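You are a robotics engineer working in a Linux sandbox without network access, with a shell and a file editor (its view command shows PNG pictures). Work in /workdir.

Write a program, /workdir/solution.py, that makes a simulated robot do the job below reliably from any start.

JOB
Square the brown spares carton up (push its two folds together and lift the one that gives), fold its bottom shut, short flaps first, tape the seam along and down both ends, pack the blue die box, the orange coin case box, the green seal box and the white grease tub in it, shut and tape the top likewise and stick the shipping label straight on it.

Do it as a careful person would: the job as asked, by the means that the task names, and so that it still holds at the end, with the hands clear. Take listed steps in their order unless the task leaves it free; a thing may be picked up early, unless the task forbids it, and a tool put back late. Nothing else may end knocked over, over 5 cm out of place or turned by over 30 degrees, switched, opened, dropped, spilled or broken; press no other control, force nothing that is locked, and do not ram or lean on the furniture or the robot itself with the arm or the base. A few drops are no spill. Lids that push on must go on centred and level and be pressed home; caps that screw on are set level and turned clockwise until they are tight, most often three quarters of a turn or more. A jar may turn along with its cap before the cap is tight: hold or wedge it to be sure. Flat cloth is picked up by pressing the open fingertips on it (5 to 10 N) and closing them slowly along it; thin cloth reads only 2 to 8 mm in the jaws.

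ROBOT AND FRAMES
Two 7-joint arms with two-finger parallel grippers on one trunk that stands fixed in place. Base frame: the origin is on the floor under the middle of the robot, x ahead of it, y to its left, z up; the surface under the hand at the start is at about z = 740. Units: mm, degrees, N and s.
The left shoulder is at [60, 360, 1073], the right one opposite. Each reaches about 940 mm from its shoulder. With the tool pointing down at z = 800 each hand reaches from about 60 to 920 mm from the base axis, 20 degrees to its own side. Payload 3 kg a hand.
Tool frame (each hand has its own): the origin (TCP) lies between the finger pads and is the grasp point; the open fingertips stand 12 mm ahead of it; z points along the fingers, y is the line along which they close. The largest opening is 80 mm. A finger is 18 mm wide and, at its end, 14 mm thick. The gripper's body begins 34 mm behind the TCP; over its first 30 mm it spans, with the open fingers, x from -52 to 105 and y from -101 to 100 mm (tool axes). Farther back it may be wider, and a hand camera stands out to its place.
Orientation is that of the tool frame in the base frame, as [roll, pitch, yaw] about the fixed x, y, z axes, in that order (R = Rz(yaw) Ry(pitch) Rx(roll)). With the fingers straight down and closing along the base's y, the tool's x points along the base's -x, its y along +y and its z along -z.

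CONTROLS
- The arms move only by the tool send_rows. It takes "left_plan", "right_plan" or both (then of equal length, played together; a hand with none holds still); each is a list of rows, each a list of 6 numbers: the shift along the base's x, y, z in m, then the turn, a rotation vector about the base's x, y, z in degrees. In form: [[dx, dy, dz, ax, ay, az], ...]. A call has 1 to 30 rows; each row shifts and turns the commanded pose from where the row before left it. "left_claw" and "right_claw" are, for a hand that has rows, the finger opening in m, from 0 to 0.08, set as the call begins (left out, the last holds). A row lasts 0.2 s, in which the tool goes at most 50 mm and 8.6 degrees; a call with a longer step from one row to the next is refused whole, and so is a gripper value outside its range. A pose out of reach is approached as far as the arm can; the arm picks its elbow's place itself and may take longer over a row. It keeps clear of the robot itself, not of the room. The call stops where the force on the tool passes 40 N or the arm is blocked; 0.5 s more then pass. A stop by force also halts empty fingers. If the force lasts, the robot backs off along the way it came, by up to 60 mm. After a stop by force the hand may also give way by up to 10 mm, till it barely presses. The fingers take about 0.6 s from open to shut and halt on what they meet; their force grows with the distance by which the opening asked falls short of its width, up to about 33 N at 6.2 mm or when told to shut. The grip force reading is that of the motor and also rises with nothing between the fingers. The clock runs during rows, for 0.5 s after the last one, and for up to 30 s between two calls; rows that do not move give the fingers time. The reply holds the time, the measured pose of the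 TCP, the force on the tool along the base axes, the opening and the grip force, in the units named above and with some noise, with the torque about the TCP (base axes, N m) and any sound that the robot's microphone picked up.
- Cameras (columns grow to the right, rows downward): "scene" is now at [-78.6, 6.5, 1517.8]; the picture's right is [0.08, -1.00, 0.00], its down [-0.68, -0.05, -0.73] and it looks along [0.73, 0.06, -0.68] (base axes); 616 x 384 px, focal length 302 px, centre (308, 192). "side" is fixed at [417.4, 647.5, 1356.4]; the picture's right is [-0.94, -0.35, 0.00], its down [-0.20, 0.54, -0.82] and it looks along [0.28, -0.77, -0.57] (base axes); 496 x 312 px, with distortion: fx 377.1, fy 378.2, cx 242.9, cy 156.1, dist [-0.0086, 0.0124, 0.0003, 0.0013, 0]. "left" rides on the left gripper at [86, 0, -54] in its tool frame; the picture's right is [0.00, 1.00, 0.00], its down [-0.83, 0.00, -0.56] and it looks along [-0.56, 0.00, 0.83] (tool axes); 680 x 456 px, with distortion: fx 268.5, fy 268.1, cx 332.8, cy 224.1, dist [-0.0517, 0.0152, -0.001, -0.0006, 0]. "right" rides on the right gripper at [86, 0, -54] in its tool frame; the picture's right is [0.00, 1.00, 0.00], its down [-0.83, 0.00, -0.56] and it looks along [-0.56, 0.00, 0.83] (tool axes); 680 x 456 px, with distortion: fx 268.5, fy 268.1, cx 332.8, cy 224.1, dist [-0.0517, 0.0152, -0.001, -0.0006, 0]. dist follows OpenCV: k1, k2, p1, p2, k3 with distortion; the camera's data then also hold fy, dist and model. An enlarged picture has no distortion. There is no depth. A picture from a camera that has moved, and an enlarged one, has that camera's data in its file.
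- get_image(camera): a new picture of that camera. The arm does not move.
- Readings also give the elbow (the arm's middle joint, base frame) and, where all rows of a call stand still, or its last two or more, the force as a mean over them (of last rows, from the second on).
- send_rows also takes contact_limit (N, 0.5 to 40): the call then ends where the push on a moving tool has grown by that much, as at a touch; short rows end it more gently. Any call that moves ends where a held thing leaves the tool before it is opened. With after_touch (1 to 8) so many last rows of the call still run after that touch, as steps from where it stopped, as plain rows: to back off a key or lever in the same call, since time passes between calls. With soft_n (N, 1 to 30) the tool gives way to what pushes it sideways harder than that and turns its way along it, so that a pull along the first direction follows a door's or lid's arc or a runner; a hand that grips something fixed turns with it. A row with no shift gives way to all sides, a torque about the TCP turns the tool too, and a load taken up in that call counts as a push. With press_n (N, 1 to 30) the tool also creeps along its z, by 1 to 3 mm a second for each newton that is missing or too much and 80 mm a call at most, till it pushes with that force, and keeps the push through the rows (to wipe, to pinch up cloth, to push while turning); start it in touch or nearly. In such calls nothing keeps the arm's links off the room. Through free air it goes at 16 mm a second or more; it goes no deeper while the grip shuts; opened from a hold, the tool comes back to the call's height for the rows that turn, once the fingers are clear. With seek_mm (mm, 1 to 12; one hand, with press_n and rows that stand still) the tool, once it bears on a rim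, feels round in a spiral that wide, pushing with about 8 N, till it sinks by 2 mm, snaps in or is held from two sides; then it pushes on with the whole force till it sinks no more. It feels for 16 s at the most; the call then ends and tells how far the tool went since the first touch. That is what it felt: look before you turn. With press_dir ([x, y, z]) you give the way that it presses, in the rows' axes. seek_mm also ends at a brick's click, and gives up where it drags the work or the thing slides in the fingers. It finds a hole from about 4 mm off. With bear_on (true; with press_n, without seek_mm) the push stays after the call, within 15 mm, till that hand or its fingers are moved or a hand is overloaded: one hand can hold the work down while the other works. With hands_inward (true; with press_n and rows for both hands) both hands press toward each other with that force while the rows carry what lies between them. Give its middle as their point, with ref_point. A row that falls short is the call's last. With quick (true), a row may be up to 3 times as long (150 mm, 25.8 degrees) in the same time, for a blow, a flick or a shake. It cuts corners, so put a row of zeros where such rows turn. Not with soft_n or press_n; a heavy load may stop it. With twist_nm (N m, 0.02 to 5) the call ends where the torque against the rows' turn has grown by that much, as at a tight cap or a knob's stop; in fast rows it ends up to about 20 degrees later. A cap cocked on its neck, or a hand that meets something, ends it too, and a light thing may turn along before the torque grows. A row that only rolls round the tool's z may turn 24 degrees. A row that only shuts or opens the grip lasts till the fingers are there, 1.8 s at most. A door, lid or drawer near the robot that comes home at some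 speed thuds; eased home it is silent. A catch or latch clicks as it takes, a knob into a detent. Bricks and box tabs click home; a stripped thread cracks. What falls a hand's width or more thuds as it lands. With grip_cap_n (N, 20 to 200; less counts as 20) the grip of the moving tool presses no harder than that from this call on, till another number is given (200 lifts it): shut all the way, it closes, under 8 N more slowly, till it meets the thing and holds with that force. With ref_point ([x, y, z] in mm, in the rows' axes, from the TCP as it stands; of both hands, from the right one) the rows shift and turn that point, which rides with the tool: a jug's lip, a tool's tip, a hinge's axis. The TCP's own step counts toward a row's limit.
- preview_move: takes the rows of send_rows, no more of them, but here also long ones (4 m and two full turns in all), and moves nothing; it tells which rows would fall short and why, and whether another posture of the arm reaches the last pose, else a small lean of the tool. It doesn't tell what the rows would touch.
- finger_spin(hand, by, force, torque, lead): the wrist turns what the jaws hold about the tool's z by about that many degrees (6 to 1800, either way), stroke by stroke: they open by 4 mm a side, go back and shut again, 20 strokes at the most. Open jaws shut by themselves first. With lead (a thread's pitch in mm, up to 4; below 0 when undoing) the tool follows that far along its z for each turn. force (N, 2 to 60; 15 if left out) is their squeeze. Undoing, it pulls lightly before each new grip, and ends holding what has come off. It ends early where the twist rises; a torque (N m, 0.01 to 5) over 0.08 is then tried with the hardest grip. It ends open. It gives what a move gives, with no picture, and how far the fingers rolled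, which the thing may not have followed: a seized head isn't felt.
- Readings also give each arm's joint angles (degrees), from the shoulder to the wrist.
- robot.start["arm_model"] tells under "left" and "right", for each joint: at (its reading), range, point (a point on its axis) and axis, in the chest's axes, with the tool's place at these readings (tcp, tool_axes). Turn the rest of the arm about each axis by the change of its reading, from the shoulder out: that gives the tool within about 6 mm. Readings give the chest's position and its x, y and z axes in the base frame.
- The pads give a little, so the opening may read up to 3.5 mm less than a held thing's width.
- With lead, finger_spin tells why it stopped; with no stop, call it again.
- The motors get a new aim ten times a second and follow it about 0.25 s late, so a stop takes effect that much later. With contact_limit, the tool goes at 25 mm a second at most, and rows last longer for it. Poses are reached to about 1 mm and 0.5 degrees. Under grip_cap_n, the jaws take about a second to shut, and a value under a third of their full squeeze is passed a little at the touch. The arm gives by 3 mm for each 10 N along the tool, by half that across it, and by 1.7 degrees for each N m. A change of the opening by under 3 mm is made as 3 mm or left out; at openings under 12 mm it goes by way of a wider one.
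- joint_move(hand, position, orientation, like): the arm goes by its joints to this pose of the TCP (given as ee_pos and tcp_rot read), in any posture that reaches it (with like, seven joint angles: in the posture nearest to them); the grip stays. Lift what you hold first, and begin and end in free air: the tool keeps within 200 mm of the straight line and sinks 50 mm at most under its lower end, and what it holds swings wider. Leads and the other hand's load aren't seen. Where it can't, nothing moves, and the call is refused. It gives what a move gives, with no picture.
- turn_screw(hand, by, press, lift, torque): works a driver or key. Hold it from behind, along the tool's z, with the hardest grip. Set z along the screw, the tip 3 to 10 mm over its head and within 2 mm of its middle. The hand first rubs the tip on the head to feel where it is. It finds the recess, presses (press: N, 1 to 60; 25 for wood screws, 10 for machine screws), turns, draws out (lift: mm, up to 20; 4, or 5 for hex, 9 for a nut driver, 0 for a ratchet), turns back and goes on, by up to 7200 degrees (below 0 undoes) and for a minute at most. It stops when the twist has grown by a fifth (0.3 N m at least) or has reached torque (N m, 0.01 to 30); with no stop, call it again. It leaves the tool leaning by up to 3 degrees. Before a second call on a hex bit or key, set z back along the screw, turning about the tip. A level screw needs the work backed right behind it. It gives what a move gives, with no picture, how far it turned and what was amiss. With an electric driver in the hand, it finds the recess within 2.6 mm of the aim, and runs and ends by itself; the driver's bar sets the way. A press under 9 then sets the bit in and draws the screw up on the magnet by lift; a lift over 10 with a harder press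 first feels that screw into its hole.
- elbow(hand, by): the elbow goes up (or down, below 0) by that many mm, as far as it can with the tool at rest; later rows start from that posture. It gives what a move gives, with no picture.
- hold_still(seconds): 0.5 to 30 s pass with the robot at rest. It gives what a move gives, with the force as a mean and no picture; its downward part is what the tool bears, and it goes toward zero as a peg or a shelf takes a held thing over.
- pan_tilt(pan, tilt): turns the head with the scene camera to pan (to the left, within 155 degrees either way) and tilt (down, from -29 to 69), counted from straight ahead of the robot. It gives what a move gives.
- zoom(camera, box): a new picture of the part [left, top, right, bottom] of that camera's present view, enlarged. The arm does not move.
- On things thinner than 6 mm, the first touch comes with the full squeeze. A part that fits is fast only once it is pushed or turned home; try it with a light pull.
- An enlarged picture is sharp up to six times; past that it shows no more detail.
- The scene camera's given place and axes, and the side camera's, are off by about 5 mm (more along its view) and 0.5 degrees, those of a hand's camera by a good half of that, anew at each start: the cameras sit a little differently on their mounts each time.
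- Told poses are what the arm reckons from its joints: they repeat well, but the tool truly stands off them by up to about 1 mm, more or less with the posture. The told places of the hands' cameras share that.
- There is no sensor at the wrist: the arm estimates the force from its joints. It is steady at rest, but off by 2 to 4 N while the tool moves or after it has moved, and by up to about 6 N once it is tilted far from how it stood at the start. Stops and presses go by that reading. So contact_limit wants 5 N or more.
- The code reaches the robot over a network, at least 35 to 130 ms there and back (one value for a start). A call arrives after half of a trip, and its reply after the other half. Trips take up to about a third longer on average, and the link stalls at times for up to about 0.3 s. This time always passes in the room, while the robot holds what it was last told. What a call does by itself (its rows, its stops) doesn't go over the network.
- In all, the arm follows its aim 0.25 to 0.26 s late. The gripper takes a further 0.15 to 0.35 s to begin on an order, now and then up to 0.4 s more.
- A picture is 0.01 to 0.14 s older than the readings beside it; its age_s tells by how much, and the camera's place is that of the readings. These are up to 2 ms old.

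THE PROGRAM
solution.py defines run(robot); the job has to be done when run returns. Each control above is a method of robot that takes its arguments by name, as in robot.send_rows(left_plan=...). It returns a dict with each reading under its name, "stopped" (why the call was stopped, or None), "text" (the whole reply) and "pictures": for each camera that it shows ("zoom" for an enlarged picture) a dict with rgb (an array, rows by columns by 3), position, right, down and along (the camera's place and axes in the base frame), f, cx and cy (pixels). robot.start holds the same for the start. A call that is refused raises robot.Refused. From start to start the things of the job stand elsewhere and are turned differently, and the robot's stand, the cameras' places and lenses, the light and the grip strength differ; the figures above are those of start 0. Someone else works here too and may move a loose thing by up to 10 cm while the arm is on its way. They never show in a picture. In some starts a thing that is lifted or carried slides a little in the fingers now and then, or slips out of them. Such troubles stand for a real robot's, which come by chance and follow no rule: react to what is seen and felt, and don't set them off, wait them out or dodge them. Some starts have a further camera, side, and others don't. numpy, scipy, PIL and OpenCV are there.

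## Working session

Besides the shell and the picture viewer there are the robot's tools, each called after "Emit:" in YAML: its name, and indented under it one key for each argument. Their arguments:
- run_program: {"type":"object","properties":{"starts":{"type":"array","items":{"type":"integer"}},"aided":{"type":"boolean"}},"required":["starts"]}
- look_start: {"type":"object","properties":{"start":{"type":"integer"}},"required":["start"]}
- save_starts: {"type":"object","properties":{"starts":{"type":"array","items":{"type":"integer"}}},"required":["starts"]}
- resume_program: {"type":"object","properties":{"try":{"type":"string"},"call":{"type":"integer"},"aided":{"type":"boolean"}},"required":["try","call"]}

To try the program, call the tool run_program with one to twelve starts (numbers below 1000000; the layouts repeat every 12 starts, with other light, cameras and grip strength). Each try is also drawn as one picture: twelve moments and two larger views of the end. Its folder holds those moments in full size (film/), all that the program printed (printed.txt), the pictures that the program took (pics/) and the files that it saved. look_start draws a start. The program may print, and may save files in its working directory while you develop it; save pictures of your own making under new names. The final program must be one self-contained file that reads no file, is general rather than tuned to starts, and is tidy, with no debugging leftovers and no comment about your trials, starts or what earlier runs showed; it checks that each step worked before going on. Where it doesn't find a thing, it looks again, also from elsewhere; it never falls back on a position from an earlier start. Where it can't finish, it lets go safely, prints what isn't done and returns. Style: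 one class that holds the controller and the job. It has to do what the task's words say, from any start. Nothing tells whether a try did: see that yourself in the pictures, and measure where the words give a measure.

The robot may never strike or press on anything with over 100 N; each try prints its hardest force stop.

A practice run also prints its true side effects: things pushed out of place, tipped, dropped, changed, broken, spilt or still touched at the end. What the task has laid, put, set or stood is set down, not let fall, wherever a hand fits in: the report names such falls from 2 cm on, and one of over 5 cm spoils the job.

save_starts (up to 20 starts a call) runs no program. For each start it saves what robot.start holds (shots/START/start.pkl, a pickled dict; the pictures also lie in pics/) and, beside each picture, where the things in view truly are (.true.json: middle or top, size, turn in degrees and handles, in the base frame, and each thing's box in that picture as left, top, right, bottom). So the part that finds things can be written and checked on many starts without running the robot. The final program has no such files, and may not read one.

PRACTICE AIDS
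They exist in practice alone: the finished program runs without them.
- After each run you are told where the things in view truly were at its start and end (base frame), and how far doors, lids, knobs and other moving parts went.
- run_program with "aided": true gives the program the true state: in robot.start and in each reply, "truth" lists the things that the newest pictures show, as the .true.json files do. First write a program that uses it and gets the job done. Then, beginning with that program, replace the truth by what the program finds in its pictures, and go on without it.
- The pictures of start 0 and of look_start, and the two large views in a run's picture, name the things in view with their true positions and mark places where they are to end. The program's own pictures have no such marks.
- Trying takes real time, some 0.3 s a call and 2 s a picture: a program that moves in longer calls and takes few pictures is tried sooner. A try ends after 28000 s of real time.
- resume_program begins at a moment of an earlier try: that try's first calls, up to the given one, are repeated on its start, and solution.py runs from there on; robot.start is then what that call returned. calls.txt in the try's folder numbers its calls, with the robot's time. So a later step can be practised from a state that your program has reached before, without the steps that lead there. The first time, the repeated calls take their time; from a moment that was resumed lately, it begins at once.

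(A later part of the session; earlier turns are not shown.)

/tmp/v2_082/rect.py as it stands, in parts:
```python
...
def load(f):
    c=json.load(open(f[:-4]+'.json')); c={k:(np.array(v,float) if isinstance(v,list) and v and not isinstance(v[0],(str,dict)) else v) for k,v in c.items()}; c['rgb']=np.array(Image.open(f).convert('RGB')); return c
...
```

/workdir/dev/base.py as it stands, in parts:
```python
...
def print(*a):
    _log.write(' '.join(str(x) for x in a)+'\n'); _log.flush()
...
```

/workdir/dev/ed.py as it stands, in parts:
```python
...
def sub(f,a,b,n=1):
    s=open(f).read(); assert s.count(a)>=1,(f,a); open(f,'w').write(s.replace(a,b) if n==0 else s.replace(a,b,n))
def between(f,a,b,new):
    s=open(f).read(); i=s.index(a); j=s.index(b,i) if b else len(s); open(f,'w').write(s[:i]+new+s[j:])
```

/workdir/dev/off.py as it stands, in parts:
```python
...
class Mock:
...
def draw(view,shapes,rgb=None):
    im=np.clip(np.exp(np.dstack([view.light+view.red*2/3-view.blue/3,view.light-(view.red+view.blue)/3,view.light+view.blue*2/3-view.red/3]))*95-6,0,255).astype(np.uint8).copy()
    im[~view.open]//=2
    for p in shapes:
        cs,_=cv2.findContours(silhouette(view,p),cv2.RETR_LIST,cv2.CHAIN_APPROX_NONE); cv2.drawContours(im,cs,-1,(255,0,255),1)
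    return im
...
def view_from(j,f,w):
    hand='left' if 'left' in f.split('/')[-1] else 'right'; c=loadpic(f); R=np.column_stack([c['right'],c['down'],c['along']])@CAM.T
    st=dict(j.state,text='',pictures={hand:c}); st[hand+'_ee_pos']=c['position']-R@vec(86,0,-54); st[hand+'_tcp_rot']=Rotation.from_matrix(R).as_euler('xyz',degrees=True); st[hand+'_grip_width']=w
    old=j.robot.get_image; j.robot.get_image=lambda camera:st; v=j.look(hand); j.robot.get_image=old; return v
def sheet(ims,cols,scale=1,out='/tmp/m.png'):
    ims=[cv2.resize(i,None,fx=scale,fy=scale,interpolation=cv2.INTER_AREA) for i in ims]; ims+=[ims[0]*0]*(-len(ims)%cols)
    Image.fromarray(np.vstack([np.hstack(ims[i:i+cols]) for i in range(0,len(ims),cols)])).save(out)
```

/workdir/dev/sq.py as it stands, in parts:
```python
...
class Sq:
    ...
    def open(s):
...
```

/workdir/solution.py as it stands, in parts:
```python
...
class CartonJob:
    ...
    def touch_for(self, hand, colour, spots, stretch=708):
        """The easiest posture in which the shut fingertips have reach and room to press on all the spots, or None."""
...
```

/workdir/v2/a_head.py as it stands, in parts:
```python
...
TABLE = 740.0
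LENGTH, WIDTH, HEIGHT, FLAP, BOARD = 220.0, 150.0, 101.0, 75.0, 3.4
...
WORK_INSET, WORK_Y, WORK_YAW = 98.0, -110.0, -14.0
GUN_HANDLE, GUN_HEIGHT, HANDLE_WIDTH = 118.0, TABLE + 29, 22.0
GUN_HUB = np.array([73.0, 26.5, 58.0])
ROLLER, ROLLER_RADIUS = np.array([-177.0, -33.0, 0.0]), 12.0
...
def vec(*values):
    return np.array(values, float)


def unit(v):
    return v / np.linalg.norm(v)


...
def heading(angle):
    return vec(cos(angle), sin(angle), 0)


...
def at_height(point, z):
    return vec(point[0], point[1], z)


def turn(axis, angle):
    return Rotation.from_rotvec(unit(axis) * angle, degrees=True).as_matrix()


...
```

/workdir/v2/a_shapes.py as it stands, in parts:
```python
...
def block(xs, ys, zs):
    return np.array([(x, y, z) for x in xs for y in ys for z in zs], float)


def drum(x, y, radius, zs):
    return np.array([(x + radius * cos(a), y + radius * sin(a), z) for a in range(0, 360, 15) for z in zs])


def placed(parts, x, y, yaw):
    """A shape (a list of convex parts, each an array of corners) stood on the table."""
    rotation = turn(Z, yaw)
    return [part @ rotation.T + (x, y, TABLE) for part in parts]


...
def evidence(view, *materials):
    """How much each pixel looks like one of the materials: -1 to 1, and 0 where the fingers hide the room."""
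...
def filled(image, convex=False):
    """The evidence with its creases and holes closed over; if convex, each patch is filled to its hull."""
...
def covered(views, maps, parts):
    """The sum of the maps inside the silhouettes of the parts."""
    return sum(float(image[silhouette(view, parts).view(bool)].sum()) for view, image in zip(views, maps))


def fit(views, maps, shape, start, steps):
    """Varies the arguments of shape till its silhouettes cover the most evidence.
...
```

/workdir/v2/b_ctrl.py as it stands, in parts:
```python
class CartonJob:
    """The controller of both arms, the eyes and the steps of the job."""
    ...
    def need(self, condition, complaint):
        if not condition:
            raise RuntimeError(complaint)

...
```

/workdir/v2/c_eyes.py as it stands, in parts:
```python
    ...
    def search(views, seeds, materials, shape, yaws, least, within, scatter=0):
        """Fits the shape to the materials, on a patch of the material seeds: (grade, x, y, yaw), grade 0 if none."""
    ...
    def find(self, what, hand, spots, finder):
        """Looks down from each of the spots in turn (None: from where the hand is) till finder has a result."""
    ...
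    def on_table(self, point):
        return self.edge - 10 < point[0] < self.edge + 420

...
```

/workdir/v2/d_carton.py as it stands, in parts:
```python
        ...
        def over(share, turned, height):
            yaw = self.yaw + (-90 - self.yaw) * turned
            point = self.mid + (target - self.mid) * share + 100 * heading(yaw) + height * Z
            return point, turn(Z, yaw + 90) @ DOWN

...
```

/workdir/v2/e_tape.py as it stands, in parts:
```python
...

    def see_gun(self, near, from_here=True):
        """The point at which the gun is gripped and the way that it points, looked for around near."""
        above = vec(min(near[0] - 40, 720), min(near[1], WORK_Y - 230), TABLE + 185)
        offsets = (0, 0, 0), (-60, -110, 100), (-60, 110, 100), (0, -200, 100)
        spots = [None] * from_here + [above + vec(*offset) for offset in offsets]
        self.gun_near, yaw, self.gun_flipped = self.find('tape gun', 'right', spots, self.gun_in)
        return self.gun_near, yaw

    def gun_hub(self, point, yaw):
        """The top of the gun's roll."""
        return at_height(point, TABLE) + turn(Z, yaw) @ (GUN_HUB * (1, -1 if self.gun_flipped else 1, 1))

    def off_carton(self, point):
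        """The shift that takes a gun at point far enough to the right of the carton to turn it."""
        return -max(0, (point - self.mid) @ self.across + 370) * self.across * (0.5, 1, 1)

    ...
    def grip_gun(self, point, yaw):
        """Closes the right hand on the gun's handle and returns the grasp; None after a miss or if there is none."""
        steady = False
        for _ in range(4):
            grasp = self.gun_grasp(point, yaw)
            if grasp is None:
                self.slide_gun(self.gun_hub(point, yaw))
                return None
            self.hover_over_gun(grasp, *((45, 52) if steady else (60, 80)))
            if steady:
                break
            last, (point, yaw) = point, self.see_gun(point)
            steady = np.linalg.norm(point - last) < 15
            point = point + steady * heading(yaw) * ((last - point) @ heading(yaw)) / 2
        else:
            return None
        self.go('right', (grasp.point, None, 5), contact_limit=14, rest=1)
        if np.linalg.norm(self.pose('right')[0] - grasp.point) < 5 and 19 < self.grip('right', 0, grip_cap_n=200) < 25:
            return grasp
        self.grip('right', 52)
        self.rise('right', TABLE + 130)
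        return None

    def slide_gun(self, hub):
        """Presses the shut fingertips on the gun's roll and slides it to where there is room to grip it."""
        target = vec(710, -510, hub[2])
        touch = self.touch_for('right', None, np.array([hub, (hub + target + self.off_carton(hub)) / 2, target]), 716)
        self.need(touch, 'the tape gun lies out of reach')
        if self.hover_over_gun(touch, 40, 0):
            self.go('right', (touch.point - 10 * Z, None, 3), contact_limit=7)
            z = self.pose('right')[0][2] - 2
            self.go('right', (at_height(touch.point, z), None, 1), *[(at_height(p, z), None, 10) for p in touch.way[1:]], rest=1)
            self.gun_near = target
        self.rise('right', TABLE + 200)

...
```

View /tmp/m.png

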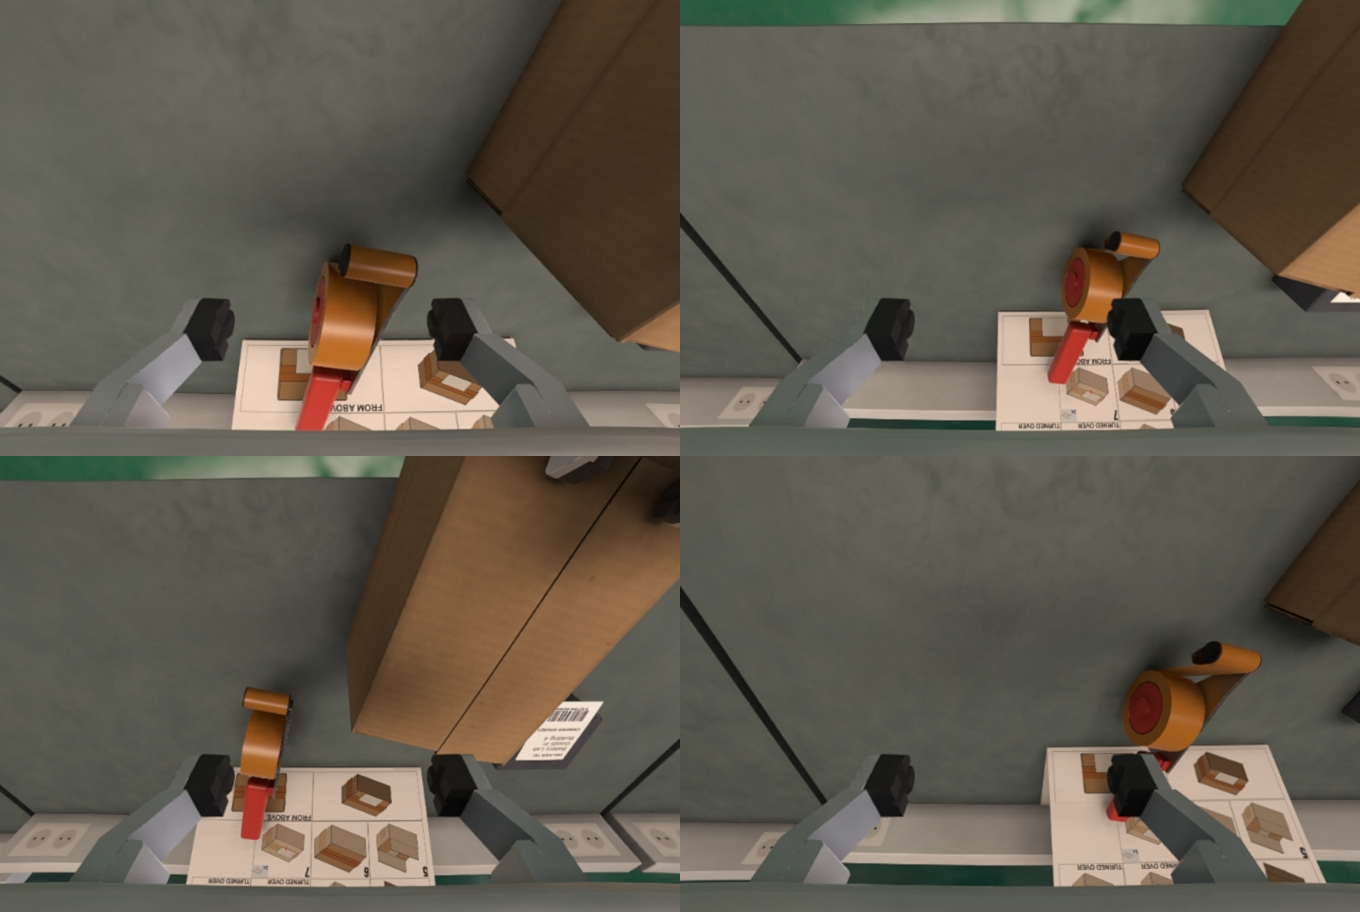

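```bash
cd /workdir; cat v2/a_shapes.py; sed -n '/def has_room/,/def see_goods/p' v2/f_goods.py | head -80; grep -n "def " v2/f_goods.py; sed -n 205,228p runs/091_start88/log.txt | cut -c1-170; sed -n 222,232p runs/091_start88/calls.txt
```

```text
def ramp(value, no, yes):
    """Evidence from -1, where value reaches no, to 1, where it reaches yes."""
    return np.clip(2 * (value - no) / (yes - no) - 1, -1, 1)


def block(xs, ys, zs):
    return np.array([(x, y, z) for x in xs for y in ys for z in zs], float)


def drum(x, y, radius, zs):
    return np.array([(x + radius * cos(a), y + radius * sin(a), z) for a in range(0, 360, 15) for z in zs])


def placed(parts, x, y, yaw):
    """A shape (a list of convex parts, each an array of corners) stood on the table."""
    rotation = turn(Z, yaw)
    return [part @ rotation.T + (x, y, TABLE) for part in parts]


def project(view, points):
    local = (points - view.origin) @ view.axes
    return local[..., :2] / np.maximum(local[..., 2:], 5) * view.focal + view.centre


def back_project(view, pixel, z):
    ray = view.axes @ np.append((pixel - view.centre) / view.focal, 1)
    return view.origin + ray * (z - view.origin[2]) / min(ray[2], -1e-3)


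def silhouette(view, parts):
    mask = np.zeros(view.light.shape, np.uint8)
    for part in parts:
        cv2.fillConvexPoly(mask, cv2.convexHull(np.round(project(view, part) * 16).astype(np.int32)), 1, shift=4)
    return mask


def sample(view, image, points):
    """The image's values at the points, and NaN where the view doesn't show them."""
    columns, rows = np.moveaxis(np.round(project(view, points)).astype(int), -1, 0)
    height, width = image.shape
    inside = (0 <= rows) & (rows < height) & (0 <= columns) & (columns < width)
    rows, columns = rows.clip(0, height - 1), columns.clip(0, width - 1)
    return np.where(inside & view.open[rows, columns], image[rows, columns], np.nan)


def evidence(view, *materials):
    """How much each pixel looks like one of the materials: -1 to 1, and 0 where the fingers hide the room."""
    red, blue, light = view.red, view.blue, view.light
    tests = {
        'table': lambda: [ramp(np.hypot(red, blue), 0.2, 0.1), ramp(light, 0.6, 0.4), ramp(light, -1.0, -0.7)],
        'card': lambda: [ramp(red - blue, 0.18, 0.42), ramp(red, 0.03, 0.15), ramp(blue, -0.03, -0.15), ramp(red, 0.75, 0.6)],
        'tape': lambda: [ramp(blue, -0.45, -0.62), ramp(red, 0.25, 0.35), ramp(red, 0.75, 0.6)],
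        'white': lambda: [ramp(light, 0.35, 0.65), ramp(red - blue, 0.35, 0.2)],
        'blue': lambda: [ramp(blue, 0.14, 0.3), ramp(red, 0.02, -0.1)],
        'green': lambda: [ramp(red, -0.1, -0.24), ramp(blue - 0.4 * np.maximum(red, -1.2), -0.03, -0.09)],
        'orange': lambda: [ramp(red + 0.25 * np.maximum(blue, -1), 0.29, 0.37), ramp(blue + 0.22 * red, 0, -0.06)],
        'red': lambda: [ramp(red, 0.45, 0.8), ramp(blue, -0.5, -0.3)],
    }
    return np.max([np.min(tests[material](), axis=0) for material in materials], axis=0) * view.open


def filled(image, convex=False):
    """The evidence with its creases and holes closed over; if convex, each patch is filled to its hull."""
    image = cv2.morphologyEx(image, cv2.MORPH_CLOSE, np.ones((5, 5), np.uint8))
    patches = np.zeros(image.shape, np.uint8)
    for outline in cv2.findContours((image > 0).astype(np.uint8), cv2.RETR_EXTERNAL, cv2.CHAIN_APPROX_SIMPLE)[0]:
        cv2.fillPoly(patches, [cv2.convexHull(outline) if convex else outline], 1)
    image[cv2.erode(patches, np.ones((3, 3), np.uint8)) > 0] = 1
    return image


def covered(views, maps, parts):
    """The sum of the maps inside the silhouettes of the parts."""
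    return sum(float(image[silhouette(view, parts).view(bool)].sum()) for view, image in zip(views, maps))


def fit(views, maps, shape, start, steps):
    """Varies the arguments of shape till its silhouettes cover the most evidence.

    Returns them, and a grade up to 1 that tells how well the inside differs from the surroundings.
    """
    soft = [cv2.GaussianBlur(image, (0, 0), 1.2) for image in maps]
    best = vec(*start)
    for scale in (1, 0.25):
        simplex = np.vstack([best, best + np.diag(steps) * scale])
        best = minimize(lambda values: -covered(views, soft, shape(*values)), best, method='Nelder-Mead',
                        options={'initial_simplex': simplex, 'xatol': 0.15, 'fatol': np.inf, 'maxfev': 400}).x
    inside, around, hidden = [], [], 0
    for view, image in zip(views, maps):
        mask = silhouette(view, shape(*best))
        near, far = (cv2.dilate(mask, np.ones((size, size), np.uint8)) for size in (5, 11))
        inside += list(image[(mask > 0) & view.open])
        around += list(image[(far > near) & view.open])
        hidden += np.count_nonzero(mask[~view.open])
    seen = min(len(inside), len(around)) > 60 and hidden < 0.6 * len(inside)
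    grade = (np.mean(inside) - np.mean(around)) / 2 if seen else 0
    return best, grade


def blobs(view, image, z, least):
    """The middles of the patches of evidence that would cover at least so many mm2 at height z, largest first."""
    mask = cv2.morphologyEx((image > 0).astype(np.uint8), cv2.MORPH_CLOSE, np.ones((5, 5), np.uint8))
    _, _, stats, middles = cv2.connectedComponentsWithStats(mask)
    found = []
    for pixels, middle in zip(stats[1:, cv2.CC_STAT_AREA], middles[1:]):
        point, beside, below = (back_project(view, middle + step, z) for step in ((0, 0), (1, 0), (0, 1)))
        area = pixels * np.linalg.norm(np.cross(beside - point, below - point))
        if area > least and pixels > 25:
            found.append((area, point))
    return [point for _, point in sorted(found, key=lambda patch: -patch[0])]


FLAT = [block((-LENGTH / 2 - 2, LENGTH / 2 + WIDTH + 2), (-HEIGHT / 2 - FLAP, HEIGHT / 2 + FLAP), (2, 9))]
GUN = [block((-GUN_HANDLE, 10), (-10.6, 10.6), (13, 45.2)), drum(73, 26.5, 36, (58,))]
FLIPPED_GUN = [block((-GUN_HANDLE, -5), (-10.6, 10.6), (13, 45.2)),
               np.array([corner for corner in drum(73, -26.5, 54, (56,)) if corner[1] < -40])]
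LID = [drum(0, 0, 24.5, (29, 38))]
TUBS = [[drum(0, 0, 24, (0, 38))], [drum(0, 0, 24, (-19, 19)) @ turn(X, 90) + 24 * Z]]


def label(z):
    return [block((-LABEL_LENGTH / 2, LABEL_LENGTH / 2), (-LABEL_WIDTH / 2, LABEL_WIDTH / 2), (z - TABLE,))]


def held_label(skew, depth, aside):
    """The label in the tool's axes, with its stiff end between the pads and the rest drooping."""
    third = LABEL_LENGTH / 3
    strip = block((-LABEL_WIDTH / 2, LABEL_WIDTH / 2), (0,), (0, third))
    parts, start = [], vec(aside, 0, depth - third)
    for angle in (0, 13, 16):
        parts.append((strip @ turn(X, angle).T + start) @ turn(Y, skew))
        start = start + turn(X, angle) @ Z * third
    return parts


def tube(lean):
    """The opened carton, lying on a long wall."""
    corners = block((-LENGTH / 2 - BOARD, LENGTH / 2 + BOARD), (-HEIGHT / 2 - FLAP, HEIGHT / 2 + FLAP), (0, WIDTH + 2 * BOARD))
    return [corners + corners[:, 2:] * vec(sin(lean), 0, cos(lean) - 1)]


def standing(rim, short, left, right, shear=0):
    """The standing carton, out of square by shear, with its short, left and right flaps leaning in by these angles."""
    length, width, rim = LENGTH / 2 + BOARD, WIDTH / 2 + BOARD, rim - TABLE
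    parts = [block((-length, length), (-width, width), (0, rim))]
    for side, angle in ((1, left), (-1, right)):
        flap = block((2 - LENGTH / 2, LENGTH / 2 - 2), (0, BOARD), (0, FLAP)) @ turn(X, angle).T
        parts.append((flap + (0, WIDTH / 2, rim)) * (1, side, 1))
        flap = block((0, BOARD), (2 - WIDTH / 2, WIDTH / 2 - 2), (0, FLAP)) @ turn(Y, -short).T
        parts.append((flap + (LENGTH / 2, 0, rim - BOARD)) * (side, 1, 1))
    return [part + part[:, 1:2] * vec(sin(shear), cos(shear) - 1, 0) for part in parts]


def box(size):
    length, width, height = size
    return [block((-length / 2, length / 2), (-width / 2, width / 2), (0, height))]


def cloud(xs, ys, zs):
    """Points about 10 mm apart that fill a block."""
    return block(*(span(*limits, 10) for limits in (xs, ys, zs)))


HAND = np.vstack([cloud((-24, 24), (-101, 101), (-94, -34)), cloud((-52, 52), (-45, 45), (-200, -50)),
                  cloud((24, 106), (-22, 22), (-76, -36))])


def fingers(opening):
    """Points that fill both fingers, in the tool's axes."""
    points = cloud((-9, 9), (opening / 2, opening / 2 + 14), (-34, 12))
    points[:, 1] += np.interp(points[:, 2], [-34, -8], [12, 0])
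    return np.vstack([points, points * (1, -1, 1)])


def hits(points, things, margin):
    """Whether any of the points lies within margin of one of the things that stand on the table."""
    for thing in things:
        local = (points - thing.point) @ turn(Z, thing.yaw)
        if (np.abs(local) < np.multiply(thing.size, (0.5, 0.5, 1)) + margin).all(axis=1).any():
            return True
    return False
    def has_room(self, colour, point, camera, tilt, opening=80, roll=0):
        points = np.vstack([HAND, fingers(opening)]) @ tilted(camera, tilt, roll).T + point
        return not hits(points, self.obstacles(colour), 4) and points[:, 2].min() > TABLE + 1

    def make_way(self, hand):
        """Draws the other hand aside, unless it is there already."""
        other, = set(HANDS) - {hand}
        if HANDS[other] * self.aim[other][0][1] < 380:
            self.rise(other, TABLE + 200)
            self.swing(other, vec(600, 460 * HANDS[other], TABLE + 300), 180)

    def hover(self, hand, colour, plan):
        """Goes above the pose that plan makes of one of the goods, till a new look leaves that pose unchanged."""
        pose = plan(self.goods[colour])
        for _ in range(4):
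            if pose is None:
                break
            old_pose, old = pose, self.goods[colour]
            self.make_way(hand)
            self.rise(hand, TABLE + 150)
            self.swing(hand, at_height(pose.point, max(pose.point[2] + 85, TABLE + 150)), pose.camera, pose.tilt, pose.roll, claw=80)
            self.go(hand, (pose.point + 85 * Z, None), rest=1)
            new = self.see_goods(colour, hand=hand)
            turned = 0 if new.round else wrap(new.yaw - old.yaw, 180)
            if np.linalg.norm(new.point - old.point) < 4 and abs(turned) < 4 and new.size == old.size:
                pose.point, pose.camera = pose.point + new.point - old.point, pose.camera + turned
            else:
                pose = plan(new)
            if pose and np.linalg.norm(pose.point - old_pose.point) < 25 and abs(pose.camera - old_pose.camera) < 25:
                self.swing(hand, pose.point + 85 * Z, pose.camera, pose.tilt, pose.roll)
                return pose
        return None

    def pick(self, hand, colour, plan):
        """Takes one of the goods by the grasp that plan makes of it, and returns that grasp.

        Returns None, with the hand empty and raised, if there is no grasp or it has failed.
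        """
        grasp = self.hover(hand, colour, plan)
        if grasp is None:
            return None
        self.go(hand, (grasp.point + 42 * Z, None, 20), claw=grasp.opening)
        self.go(hand, (grasp.point, None, 5), contact_limit=12, rest=1)
        slack = 14 if self.goods[colour].round else 5
        if np.linalg.norm(self.pose(hand)[0] - grasp.point) < 6 and abs(self.grip(hand, 0, grip_cap_n=200) - grasp.width) < slack:
            self.load, self.dropped = (hand, colour), False
            return grasp
        self.grip(hand, 80)
        self.rise(hand, TABLE + 150)
        self.see_goods(colour, hand=hand)
        return None

    def rise(self, hand, z):
        point = self.aim[hand][0]
        return point[2] >= z or self.go(hand, (point + min(20, z - point[2]) * Z, None, 10), (at_height(point, z), None))

    def lower(self, hand, point):
        """Lowers what the hand holds till it rests; returns False if it has met something well above point."""
        for limit in (7, 11):
            slow = at_height(point, min(point[2] + 16, self.aim[hand][0][2]))
            self.go(hand, (slow, None, 5), (point - 4 * Z, None, 3), contact_limit=limit, rest=1)
            if self.dropped or self.pose(hand)[0][2] < point[2] + 12:
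                return True
        return False

    def release(self, hand):
        self.grip(hand, min(80, max(self.opening(hand) + 15, 52)))
        self.load = None

    def leave(self, hand, colour, height):
        """Lets go of one of the goods and raises the hand to height. A tub that clings to a pad is set down and wiped off."""
        place, rotation = self.pose(hand)
        self.release(hand)
        for _ in range(3):
            self.go(hand, (at_height(place, height), None, 13), rest=2)
            if not self.goods[colour].round:
                return
            view = self.look(hand)
            between = cloud((-18, 12), (-20, 20), (-16, -16)) @ rotation.T + view.hand[0]
            if np.mean(sample(view, evidence(view, colour), between) > 0) < 0.5:
4:    def goods_in(self, views, colour, within):
25:    def see_goods(self, colour, spots=None, hand='left'):
29:        def within(point):
33:        def finder(view):
44:    def obstacles(self, but=None):
54:    def has_room(self, colour, point, camera, tilt, opening=80, roll=0):
58:    def make_way(self, hand):
65:    def hover(self, hand, colour, plan):
87:    def pick(self, hand, colour, plan):
106:    def rise(self, hand, z):
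110:    def lower(self, hand, point):
119:    def release(self, hand):
123:    def leave(self, hand, colour, height):
138:    def lost(self, hand, colour):
147:    def wish(self, hand, colour):
151:    def free_places(self, colour, wish):
162:    def parking_grasp(self, hand, colour, thing, wish):
189:    def touch_for(self, hand, colour, spots, stretch=708):
198:    def sliding_touch(self, hand, colour, thing):
222:    def slide_goods(self, hand, colour):
236:    def carry_height(self, colour, grasp):
250:    def shift_goods(self, hand, colour, wish):
252:        def plan(thing):
271:    def clear_goods(self):
273:        def carry(hand, colour):
288:    def packing_grasp(self, colour, thing):
298:    def in_carton(self, colour):
314:    def pack_one(self, colour):
354:    def pack(self):
#211 463s hold_seam l[574 -42 976] w50 
#212 468s hold_seam l[561 -88 933] e[-0.7 -0.7  4.9] F[-3  4 11] w50 
#213 470s hold_seam r[ 667 -241 1024] e[-1.   2.3  0.4] w60 
== 5 tape the bottom @213 470s
#214 473s swing r[ 718 -558  925] w80 
  gun [ 718.3 -629. ] 10.4 g0.93 err [-3.8 -0.1] 0.4
#216 475s rise r[ 719 -558  941] e[-1.2  2.1  0.7] w80 
#217 476s swing r[ 717 -627  941] w80 
#218 478s swing r[ 717 -627  830] e[-1.2  2.4  0.6] w80 
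  gun [ 716.7 -629.8] 10.2 g0.94 err [-5.4 -0.9] 0.2
#220 479s swing r[ 717 -628  815] w52 
#221 482s grip_gun r[ 716 -628  769] w52 
#222 484s grip_gun r[ 716 -628  770] w22 
#223 485s take_gun r[ 716 -628  800] F[ 0  0 -5] w22 
#224 487s swing r[ 734 -479  810] F[ 0  0 -5] w22 
#225 491s lay_tape r[ 746 -467 1018] F[ 0 -3 -4] w22 
   !! 226 ['stopped in row 5 (right hand): the held thing left the tool; the commanded pose is now the measured one']
#226 493s lay_tape r[ 762 -337 1155] w0 thud
#227 496s holds_gun r[ 762 -337 1154] w80 
#228 497s draw_back r[ 769 -350 1169] w80 
#229 499s draw_back r[ 768 -351 1270] F[ 0 -4  0] w80 
#230 503s swing r[ 721 -340  925] w80 
#232 505s swing r[ 660 -450 1025] w80 
#234 507s swing r[ 661 -231 1024] w80 
222 483.6 s send_rows
223 484.9 s send_rows
224 486.7 s send_rows
225 491.1 s send_rows
226 493.4 s send_rows
227 495.6 s send_rows
228 497.1 s send_rows
229 498.7 s send_rows
230 503.1 s send_rows
231 503.1 s get_image
232 505.2 s send_rows
```

```bash
cd /workdir; sed -n 44,53p v2/f_goods.py; sed -n 189,197p v2/f_goods.py; cat dev/off.py; cat v2/x17.py v2/x18.py v2/mk v2/final; grep -n "gun" v2/x*.py | head -30
```

```text
    def obstacles(self, but=None):
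        """The feeder, the leaflet, the carton and the other goods, as blocks on the table."""
        fold, way = self.label
        things = [SimpleNamespace(point=at_height(fold + 34 * way, TABLE), yaw=bearing(way), size=(146, 122, 76)),
                  SimpleNamespace(point=vec(self.edge + 520, -180, TABLE), yaw=0, size=(200, 600, 270))]
        if self.carton_block:
            offset, size = self.carton_block
            things.append(SimpleNamespace(point=self.mid + offset * self.along, yaw=self.yaw, size=size))
        return things + [thing for colour, thing in self.goods.items() if colour != but]

    def touch_for(self, hand, colour, spots, stretch=708):
        """The easiest posture in which the shut fingertips have reach and room to press on all the spots, or None."""
        for camera, tilt, roll in TOUCH_POSTURES:
            tips = block((-9, 9), (-14, 14), (12,)) @ tilted(camera, tilt, roll).T
            points = spots - tips[tips[:, 2] < tips[:, 2].min() + 0.1].mean(axis=0)
            if all(self.reaches(hand, p, camera, tilt, roll, stretch) and self.has_room(colour, p, camera, tilt, 0, roll) for p in points):
                return SimpleNamespace(point=points[0], camera=camera, tilt=tilt, roll=roll, way=points)
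        return None

import sys,glob,json,pickle,time,numpy as np,cv2
src=''.join(open(f).read() for p in 'abcdefg' for f in sorted(glob.glob(f'/workdir/v2/{p}_*.py')))
exec(src)
np.set_printoptions(precision=1,suppress=True,linewidth=200)
class Mock:
    def __init__(s,k):
        s.start=pickle.load(open(f'/workdir/shots/{k}/start.pkl','rb')); s.T={}
        for f in glob.glob(f'/workdir/shots/{k}/pics/*.true.json'):
            for t in json.load(open(f))['things']: s.T[t['name']]=t
    def get_image(s,camera): return dict(s.start,text='')
def draw(view,shapes,rgb=None):
    im=np.clip(np.exp(np.dstack([view.light+view.red*2/3-view.blue/3,view.light-(view.red+view.blue)/3,view.light+view.blue*2/3-view.red/3]))*95-6,0,255).astype(np.uint8).copy()
    im[~view.open]//=2
    for p in shapes:
        cs,_=cv2.findContours(silhouette(view,p),cv2.RETR_LIST,cv2.CHAIN_APPROX_NONE); cv2.drawContours(im,cs,-1,(255,0,255),1)
    return im
from PIL import Image
def loadpic(f):
    c=json.load(open(f[:-4]+'.json')); c={k:(np.array(v,float) if isinstance(v,list) and v and not isinstance(v[0],(str,dict)) else v) for k,v in c.items()}; c['rgb']=np.array(Image.open(f).convert('RGB')); return c
CAM=np.column_stack([[0,1,0],[-.8278,0,-.561],[-.561,0,.8278]])
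def view_from(j,f,w):
    hand='left' if 'left' in f.split('/')[-1] else 'right'; c=loadpic(f); R=np.column_stack([c['right'],c['down'],c['along']])@CAM.T
    st=dict(j.state,text='',pictures={hand:c}); st[hand+'_ee_pos']=c['position']-R@vec(86,0,-54); st[hand+'_tcp_rot']=Rotation.from_matrix(R).as_euler('xyz',degrees=True); st[hand+'_grip_width']=w
    old=j.robot.get_image; j.robot.get_image=lambda camera:st; v=j.look(hand); j.robot.get_image=old; return v
def sheet(ims,cols,scale=1,out='/tmp/m.png'):
    ims=[cv2.resize(i,None,fx=scale,fy=scale,interpolation=cv2.INTER_AREA) for i in ims]; ims+=[ims[0]*0]*(-len(ims)%cols)
    Image.fromarray(np.vstack([np.hstack(ims[i:i+cols]) for i in range(0,len(ims),cols)])).save(out)
def run(robot):
    j=Dev(robot)
    def rep(what):
        j.look('left'); t=j.T.get('white grease tub'); p,R=j.pose('left')
        say(what,p,'w',j.opening('left'),'F',j.force('left'),t and (t['t']==j.n,R.T@(vec(*t['centre'])-p),t['centre'],t['tilt'],t['foot_top_z'],t['yaw']))
    p,R=j.aim['left']; p=p+vec(20,0,0)
    j.go('left',(at_height(p,TABLE+45),None,25),(at_height(p,TABLE+22),None,3),claw=80,rest=2); rep('down')
    j.go('left',(at_height(p,TABLE+12),None,1.5),rest=2); rep('deeper')
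    j.go('left',(at_height(p,TABLE+12)+15*R[:,1],None,2),rest=2); rep('drag')
    j.go('left',(at_height(p,TABLE+12)+15*R[:,1],turn(Z,30)@R),spin=4,rest=2); rep('twist')
    j.go('left',(at_height(p,TABLE+12)+15*R[:,1],R),spin=4,rest=2); rep('twist back')
    j.go('left',(at_height(p,TABLE+12)+15*R[:,1]+12*R[:,0],R,2),rest=2); rep('sideways')
    j.go('left',(at_height(p,TABLE+12)+15*R[:,1],R,2),rest=2); rep('back')
    j.go('left',(at_height(p,TABLE+50)+15*R[:,1],None,10),rest=2); rep('up')
class Dev(Dev):
    def tape(s,rim):
        global WORK_YAW, WORK_Y
        k=int(s.robot.start['left_ee_pos'][0]*10+s.robot.start['right_ee_pos'][1]*10)%6
        if k<4 and rim==(RIM_INVERTED,RIM_UPRIGHT)[k%2]:
            d=1 if k<2 else -1; say('  TEST slide',k); s.see_standing(rim,90,60)
            WORK_YAW+=14*d; WORK_Y+=45*d; s.slide_back(rim); WORK_YAW-=14*d; WORK_Y-=45*d
        super().tape(rim)
def run(robot):
    work(robot,0,99,None,True)
#!/bin/sh
cd /workdir/v2; cat a_*.py b_*.py $(ls c_*.py 2>/dev/null) d_*.py $(ls e_*.py f_*.py g_*.py 2>/dev/null) truth.py "$@" > ../solution.py; python3 -m pyflakes ../solution.py 2>/dev/null; python3 -c "import ast;ast.parse(open('../solution.py').read())"
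#!/bin/sh
cd /workdir/v2; { cat a_*.py b_*.py c_*.py d_*.py e_*.py f_*.py g_*.py | grep -v '^ *self\.last = '; printf '\n\ndef run(robot):\n    CartonJob(robot).work()\n'; } > ../solution.py
python3 -m pyflakes ../solution.py 2>/dev/null; python3 -c "import ast;ast.parse(open('../solution.py').read())"; wc ../solution.py
v2/x10.py:3:    g=j.take_gun(); end, radius = LENGTH / 2 + BOARD, ROLLER_RADIUS
v2/x10.py:4:    j.roll(top, (end + 35, 70, 90)); j.settle('right'); j.feel_gun(); j.loud=False
v2/x11.py:9:        g=j.T['red tape gun']; w=j.T['carton left wall']; c=j.T['carton']
v2/x11.py:10:        say('   gun',g['t'],g['centre'],g['handles'],g['yaw'],g['tilt'],'wall',w['t'],w['centre'],w.get('now'),'c',c['centre'],c['yaw'],c['tilt'],'F',j.force('right'),j.force('left'),j.state['right_moment'])
v2/x13.py:5:    j.seam_held=True; j.gun_near=vec(730,-372,769)
v2/x16.py:6:        p,y=j.see_gun(j.gun_near,False); j.slide_gun(p,y); p,y=j.see_gun(j.gun_near,False); say('hub',j.gun_hub(p,y))
v2/x16.py:7:        j.take_gun(); j.go('right',(vec(735,-480,GUN_HEIGHT+20),None)); j.swing('right',vec(800,-480,GUN_HEIGHT+20),350); j.go('right',(vec(845,-300,GUN_HEIGHT+20),None),(vec(845,-300,GUN_HEIGHT+3),None,4)); j.release('right'); j.rise('right',TABLE+180)
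v2/x16.py:8:        p,y=j.see_gun(vec(800,-300,0),False); j.pic(); j.slide_gun(p,y); p,y=j.see_gun(j.gun_near,False); say('hub',j.gun_hub(p,y))
v2/x16.py:9:        g=j.grip_gun(p,y); j.swing('right',g.point+3*Z,380); j.go('right',(vec(800,-480,GUN_HEIGHT+3),None)); j.release('right'); j.rise('right',TABLE+180); j.gun_near=vec(800,-480,0)
v2/x16.py:10:        j.take_gun(); j.pic()
v2/x2.py:1:def gunrep(j):
v2/x2.py:2:    t=j.T.get('red tape gun'); p,R=j.pose('right'); h=R.T@(vec(*t['handles'][0])-p); c=R.T@(vec(*t['centre'])-p)
v2/x2.py:3:    j.gun_droop=np.degrees(np.arctan2(c[2]-h[2],h[0]-c[0])); j.gun_shift=(h-turn(Y,j.gun_droop)@vec(GUN_GRIP,0,0))*vec(1,0,1); say('   gun',h,c,'droop %.1f'%j.gun_droop,j.gun_shift,t['t'])
v2/x2.py:6:    j.go('right',(g+130*Z-40*X,R),claw=60); j.pic('right'); t=j.T['red tape gun']; say(t); R=turn(Z,t['yaw'])@DOWN; g=at_height(t['handles'][0],769)+GUN_GRIP*heading(t['yaw'])
v2/x2.py:7:    j.go('right',(g+50*Z,R),(g,None,12),claw=46); j.grip('right',0,grip_cap_n=200); j.pic('right'); j.go('right',(g+30*Z,None,6),(g+60*Z,None,15),(vec(700,-450,1000),DOWN)); j.pic('right'); gunrep(j)
v2/x2.py:9:    u=j.along; K=at_height(j.mid+u*113.4,top); N=K-u*226.8; G=j.gun_pose
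v2/x2.py:10:    j.go('right',G(K+u*35+60*Z,90)); j.q('right'); j.pic('left'); j.pic('right'); gunrep(j); j.settle('right')
v2/x2.py:16:    j.pic('right'); gunrep(j); j.hold_beside_seam(top); j.true_standing(-14); K=at_height(j.mid+u*113.4,top); N=K-u*226.8
v2/x2.py:26:    j.go('right',G(N-u*110+80*Z,56),(vec(620,-450,1050),DOWN)); j.home('left'); j.true_standing(-14); j.peek('scene',N+u*100,170); j.pic('right'); gunrep(j)
v2/x4.py:1:def gunrep(j):
v2/x4.py:2:    t=j.T.get('red tape gun'); p,R=j.pose('right'); h=R.T@(vec(*t['handles'][0])-p); c=R.T@(vec(*t['centre'])-p)
v2/x4.py:3:    j.gun_droop=np.degrees(np.arctan2(c[2]-h[2],h[0]-c[0])); j.gun_shift=(h-turn(Y,j.gun_droop)@vec(GUN_GRIP,0,0))*vec(1,0,1); say('   gun',h,c,'droop %.1f'%j.gun_droop,j.gun_shift,t['t'])
v2/x4.py:6:    j.go('right',(g+130*Z-60*X,R),claw=60); j.pic('right'); t=j.T['red tape gun']; say(t); R=turn(Z,t['yaw'])@DOWN; g=at_height(t['handles'][0],769)+GUN_GRIP*heading(t['yaw'])
v2/x4.py:7:    j.go('right',(g+50*Z,R),(g,None,12),claw=46); j.grip('right',0,grip_cap_n=200); j.pic('right'); j.go('right',(g+30*Z,None,6),(g+60*Z,None,15),(vec(700,-450,1000),DOWN)); j.pic('right'); gunrep(j)
v2/x4.py:9:    u=j.along; K=at_height(j.mid+u*113.4,top); N=K-u*226.8; G=j.gun_pose
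v2/x4.py:10:    j.go('right',G(K+u*35+60*Z,90)); j.q('right'); 0; j.pic('right'); gunrep(j); j.settle('right')
v2/x4.py:16:    j.pic('right'); gunrep(j); j.hold_beside_seam(top); j.true_standing(-14); K=at_height(j.mid+u*113.4,top); N=K-u*226.8
v2/x4.py:25:    j.go('right',G(N-u*110+80*Z,56),(vec(620,-450,1050),DOWN)); j.home('left'); j.true_standing(-14); j.peek('scene',N+u*100,170); j.pic('right'); gunrep(j)
v2/x5.py:4:        j.mid=vec(cx,-110,TABLE); j.yaw=-14; u=j.along; K=at_height(j.mid+u*113.4,top); N=K-u*226.8; G=j.gun_pose; o=[]
v2/x7.py:18:    g=j.take_gun(); j.hold_seam(top); j.true_standing(-14); j.lay_tape(top); j.q('right'); j.put_gun_back(g); j.home('left','right'); j.true_standing(-14); j.peek('scene',j.mid+60*Z,170)
```

```bash
cd /workdir; python3 - <<'E'
exec(open('/workdir/dev/ed.py').read())
between('e_tape.py','    def see_gun(','    def gun_hub(','''    def gun_on_edge(self, view):
        """If the gun stands on its roll: the top of the roll, and where to pull it for the gun to fall over."""
        grade, x, y, yaw = self.search([view], 'tape', ['tape', 'red'], STANDING_ROLL, range(0, 180, 15), 1500,
                                       lambda point: self.on_table(point) and (point - self.mid) @ self.across < -WIDTH / 2 - 30)
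        self.last = grade
        top, axis = vec(x, y, TABLE + 72), heading(yaw + 90)
        inward = unit(at_height(GUN_ROOM - top, 0))
        return (top, top + 80 * np.copysign(1, axis @ inward) * axis + 40 * inward) if grade > 0.55 else None

    def see_gun(self, near, from_here=True):
        """The point at which the gun is gripped and the way that it points, looked for around near."""
        for _ in range(4):
            above = vec(min(near[0] - 40, 720), min(near[1], WORK_Y - 230), TABLE + 185)
            offsets = (0, 0, 0), (-60, -110, 100), (-60, 110, 100), (0, -200, 100)
            spots = [None] * from_here + [above + vec(*offset) for offset in offsets]
            try:
                self.gun_near, yaw, self.gun_flipped = self.find('tape gun', 'right', spots, self.gun_in)
                return self.gun_near, yaw
            except RuntimeError:
                self.slide_gun(*self.find('tape gun', 'right', spots, self.gun_on_edge))
                near = self.gun_near
        raise RuntimeError('the tape gun does not lie flat')

''')
sub('e_tape.py',"""                self.slide_gun(self.gun_hub(point, yaw))
""","""                hub = self.gun_hub(point, yaw)
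                target = at_height(GUN_ROOM, hub[2])
                self.slide_gun(hub, (hub + target + self.off_carton(hub)) / 2, target)
""")
between('e_tape.py','    def slide_gun(',"        self.need(touch, 'the tape gun lies",'''    def slide_gun(self, *way):
        """Presses the shut fingertips on the gun's roll, at the first of these points, and draws it through the others."""
        touch = self.touch_for('right', None, np.array(way), 716)
''')
sub('e_tape.py',"            self.gun_near = target\n","            self.gun_near = way[-1]\n")
sub('a_head.py',"GUN_HUB = np.array([73.0, 26.5, 58.0])","GUN_HUB, GUN_ROOM = np.array([73.0, 26.5, 58.0]), np.array([710.0, -510.0, TABLE])")
sub('a_shapes.py',"LID = [","STANDING_ROLL = [drum(0, 0, 36, (-25, 25)) @ turn(X, 90) + 36 * Z]\nLID = [")
E
cat > /tmp/oe.py <<'E'
exec(open('/workdir/dev/off.py').read())
j=CartonJob(Mock(0)); d='/workdir/runs/091_start88'
vars(j).update({k:v for k,v in pickle.load(open(d+'/cp5.pkl','rb')).items() if k not in('n',)})
print(j.edge,j.mid,j.yaw)
ims=[]
for n in (272,274,276,278):
    v=view_from(j,f'{d}/pics/{n}_right.png',80)
    r=j.search([v],'tape',['tape','red'],STANDING_ROLL,range(0,180,15),1500,j.on_table); print(np.array(r)*(100,1,1,1))
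    w=j.gun_on_edge(v); print(w,j.last, w and j.touch_for('right',None,np.array(w),716))
    ims.append(draw(v,[placed(STANDING_ROLL,*r[1:])]))
sheet(ims,2,0.8)
E
rm /tmp/m.png; python3 /tmp/oe.py; grep -i "gun" runs/091_start88/printed.txt | tail -3; ls runs/091_start88
```

```text
547.0 [ 652.1 -112.4  740. ] -15.316666612977087
[  52.3  851.7 -305.5   63.1]
None 0.5228569 None
[  45.6  875.7 -318.   147.4]
None 0.45644644 None
[  79.6  848.6 -328.1  165.5]
(array([ 848.6, -328.1,  812. ]), array([ 804.4, -437.4,  812. ])) 0.79646635 namespace(point=array([ 848.6, -328.1,  824. ]), camera=195, tilt=0, roll=0, way=array([[ 848.6, -328.1,  824. ],
       [ 804.4, -437.4,  824. ]]))
[  28.3  868.1 -294.9  113. ]
None 0 None
calls.txt
cp0.pkl
cp1.pkl
cp2.pkl
cp3.pkl
cp4.pkl
cp5.pkl
film
film.png
log.txt
pics
printed.txt
solution.py
```

View /tmp/m.png

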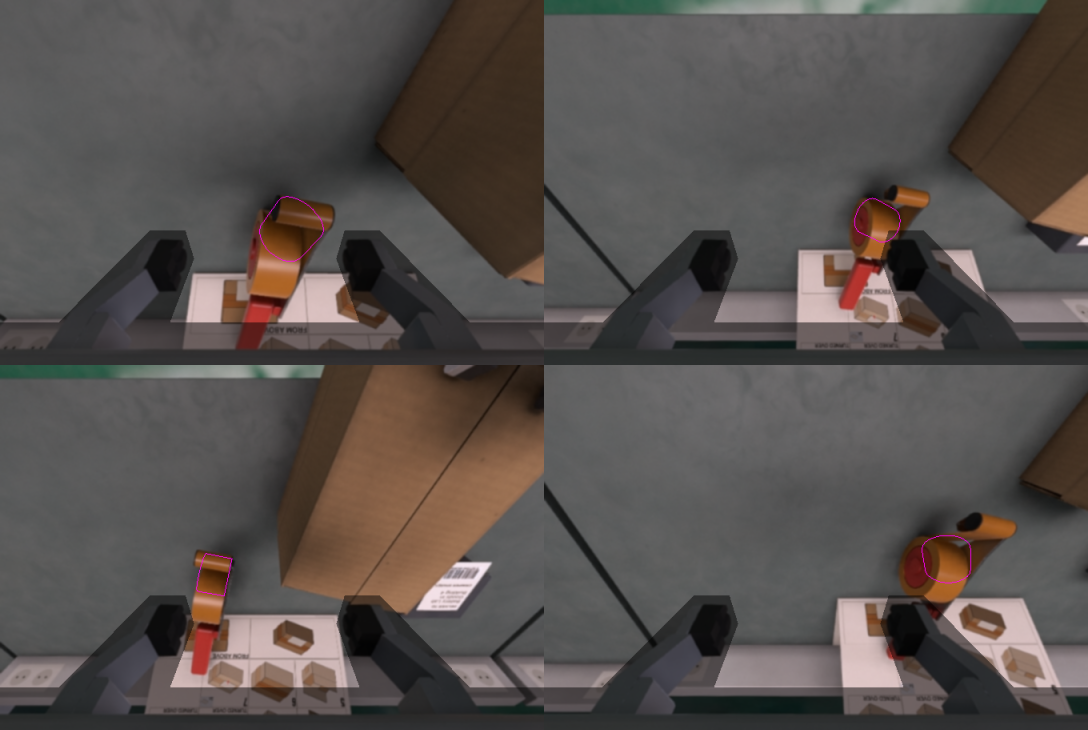

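```bash
cd /workdir; cat > /tmp/oe.py <<'E'
exec(open('/workdir/dev/off.py').read())
j=CartonJob(Mock(0)); d='/workdir/runs/091_start88'
vars(j).update({k:v for k,v in pickle.load(open(d+'/cp5.pkl','rb')).items() if k not in('n',)})
vs=[view_from(j,f'{d}/pics/{n}_right.png',80) for n in (272,274,276,278)]
maps=[filled(evidence(v,'tape','red'))*v.open for v in vs]
def shape(x,y,yaw,pitch,z,r):
    parts=[drum(0,0,r,(-25,25)),block((-GUN_HANDLE-73,-63),(-37,-16),(-16,16)),drum(104,-59.5,12,(-25,25))]
    return placed([p@turn(X,-90).T@turn(Y,pitch).T+z*Z for p in parts],x,y,yaw)
for s in [(870,-335,175,45,60,54),(870,-335,175,60,90,54),(870,-335,175,70,110,50)]:
    b,g=fit(vs,maps,shape,s,(10,10,8,8,10,4)); print(b,g,covered(vs,maps,shape(*b)))
sheet([draw(v,[[p] for p in shape(*b)]) for v in vs],2,0.8)
E
rm /tmp/m.png; python3 /tmp/oe.py
```

```text
[ 876.  -328.2  166.9    7.9   55.    53.1] 0.65029883 16793.47705078125
[ 874.9 -328.7  166.9    7.7   55.8   52.6] 0.65095544 16837.31005859375
[ 895.7 -330.2  169.6   64.4   57.4   67.6] 0.44889224 5601.3333740234375
```

View /tmp/m.png

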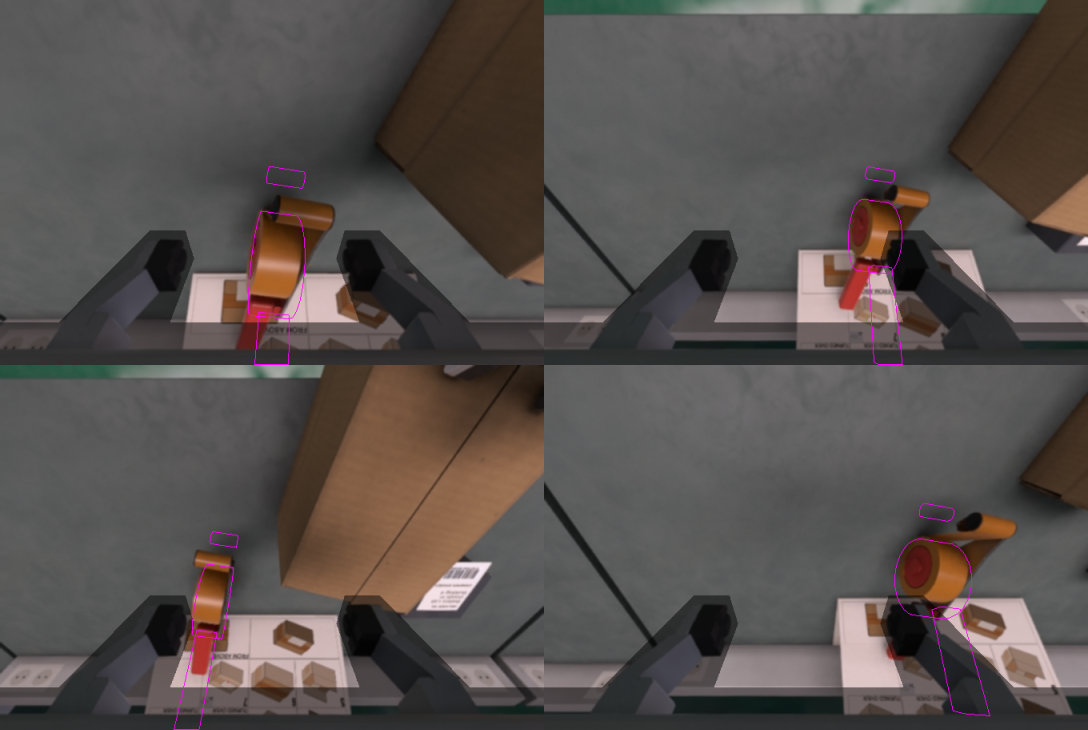

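```bash
cd /workdir; sed -i 's/^for s in .*/for s in [(876,-328,167,-35,55,54),(876,-328,167,-10,55,54),(876,-328,167,-21,55,54)]:/' /tmp/oe.py; rm /tmp/m.png; python3 /tmp/oe.py; python3 - <<'E'
import json,glob
c=json.load(open('/workdir/runs/091_start88/pics/278_right.json')); print(c.keys())
print([f for f in glob.glob('/workdir/runs/091_start88/pics/27*')])
E
```

```text
[ 871.9 -327.6  167.9  -43.5   58.5   52.2] 0.49849603 9727.595336914062
[ 874.7 -328.8  167.1    7.7   56.1   52.4] 0.65034246 16848.68115234375
[ 874.2 -328.9  167.     7.7   56.6   51.7] 0.651304 16832.105224609375
dict_keys(['position', 'right', 'down', 'along', 'f', 'cx', 'cy', 'fy', 'dist', 'model', 'age_s'])
['/workdir/runs/091_start88/pics/278_right.json', '/workdir/runs/091_start88/pics/272_right.png', '/workdir/runs/091_start88/pics/278_right.png', '/workdir/runs/091_start88/pics/272_right.json', '/workdir/runs/091_start88/pics/279_scene.png', '/workdir/runs/091_start88/pics/274_right.png', '/workdir/runs/091_start88/pics/276_right.png', '/workdir/runs/091_start88/pics/276_right.json', '/workdir/runs/091_start88/pics/274_right.json', '/workdir/runs/091_start88/pics/279_scene.json']
```

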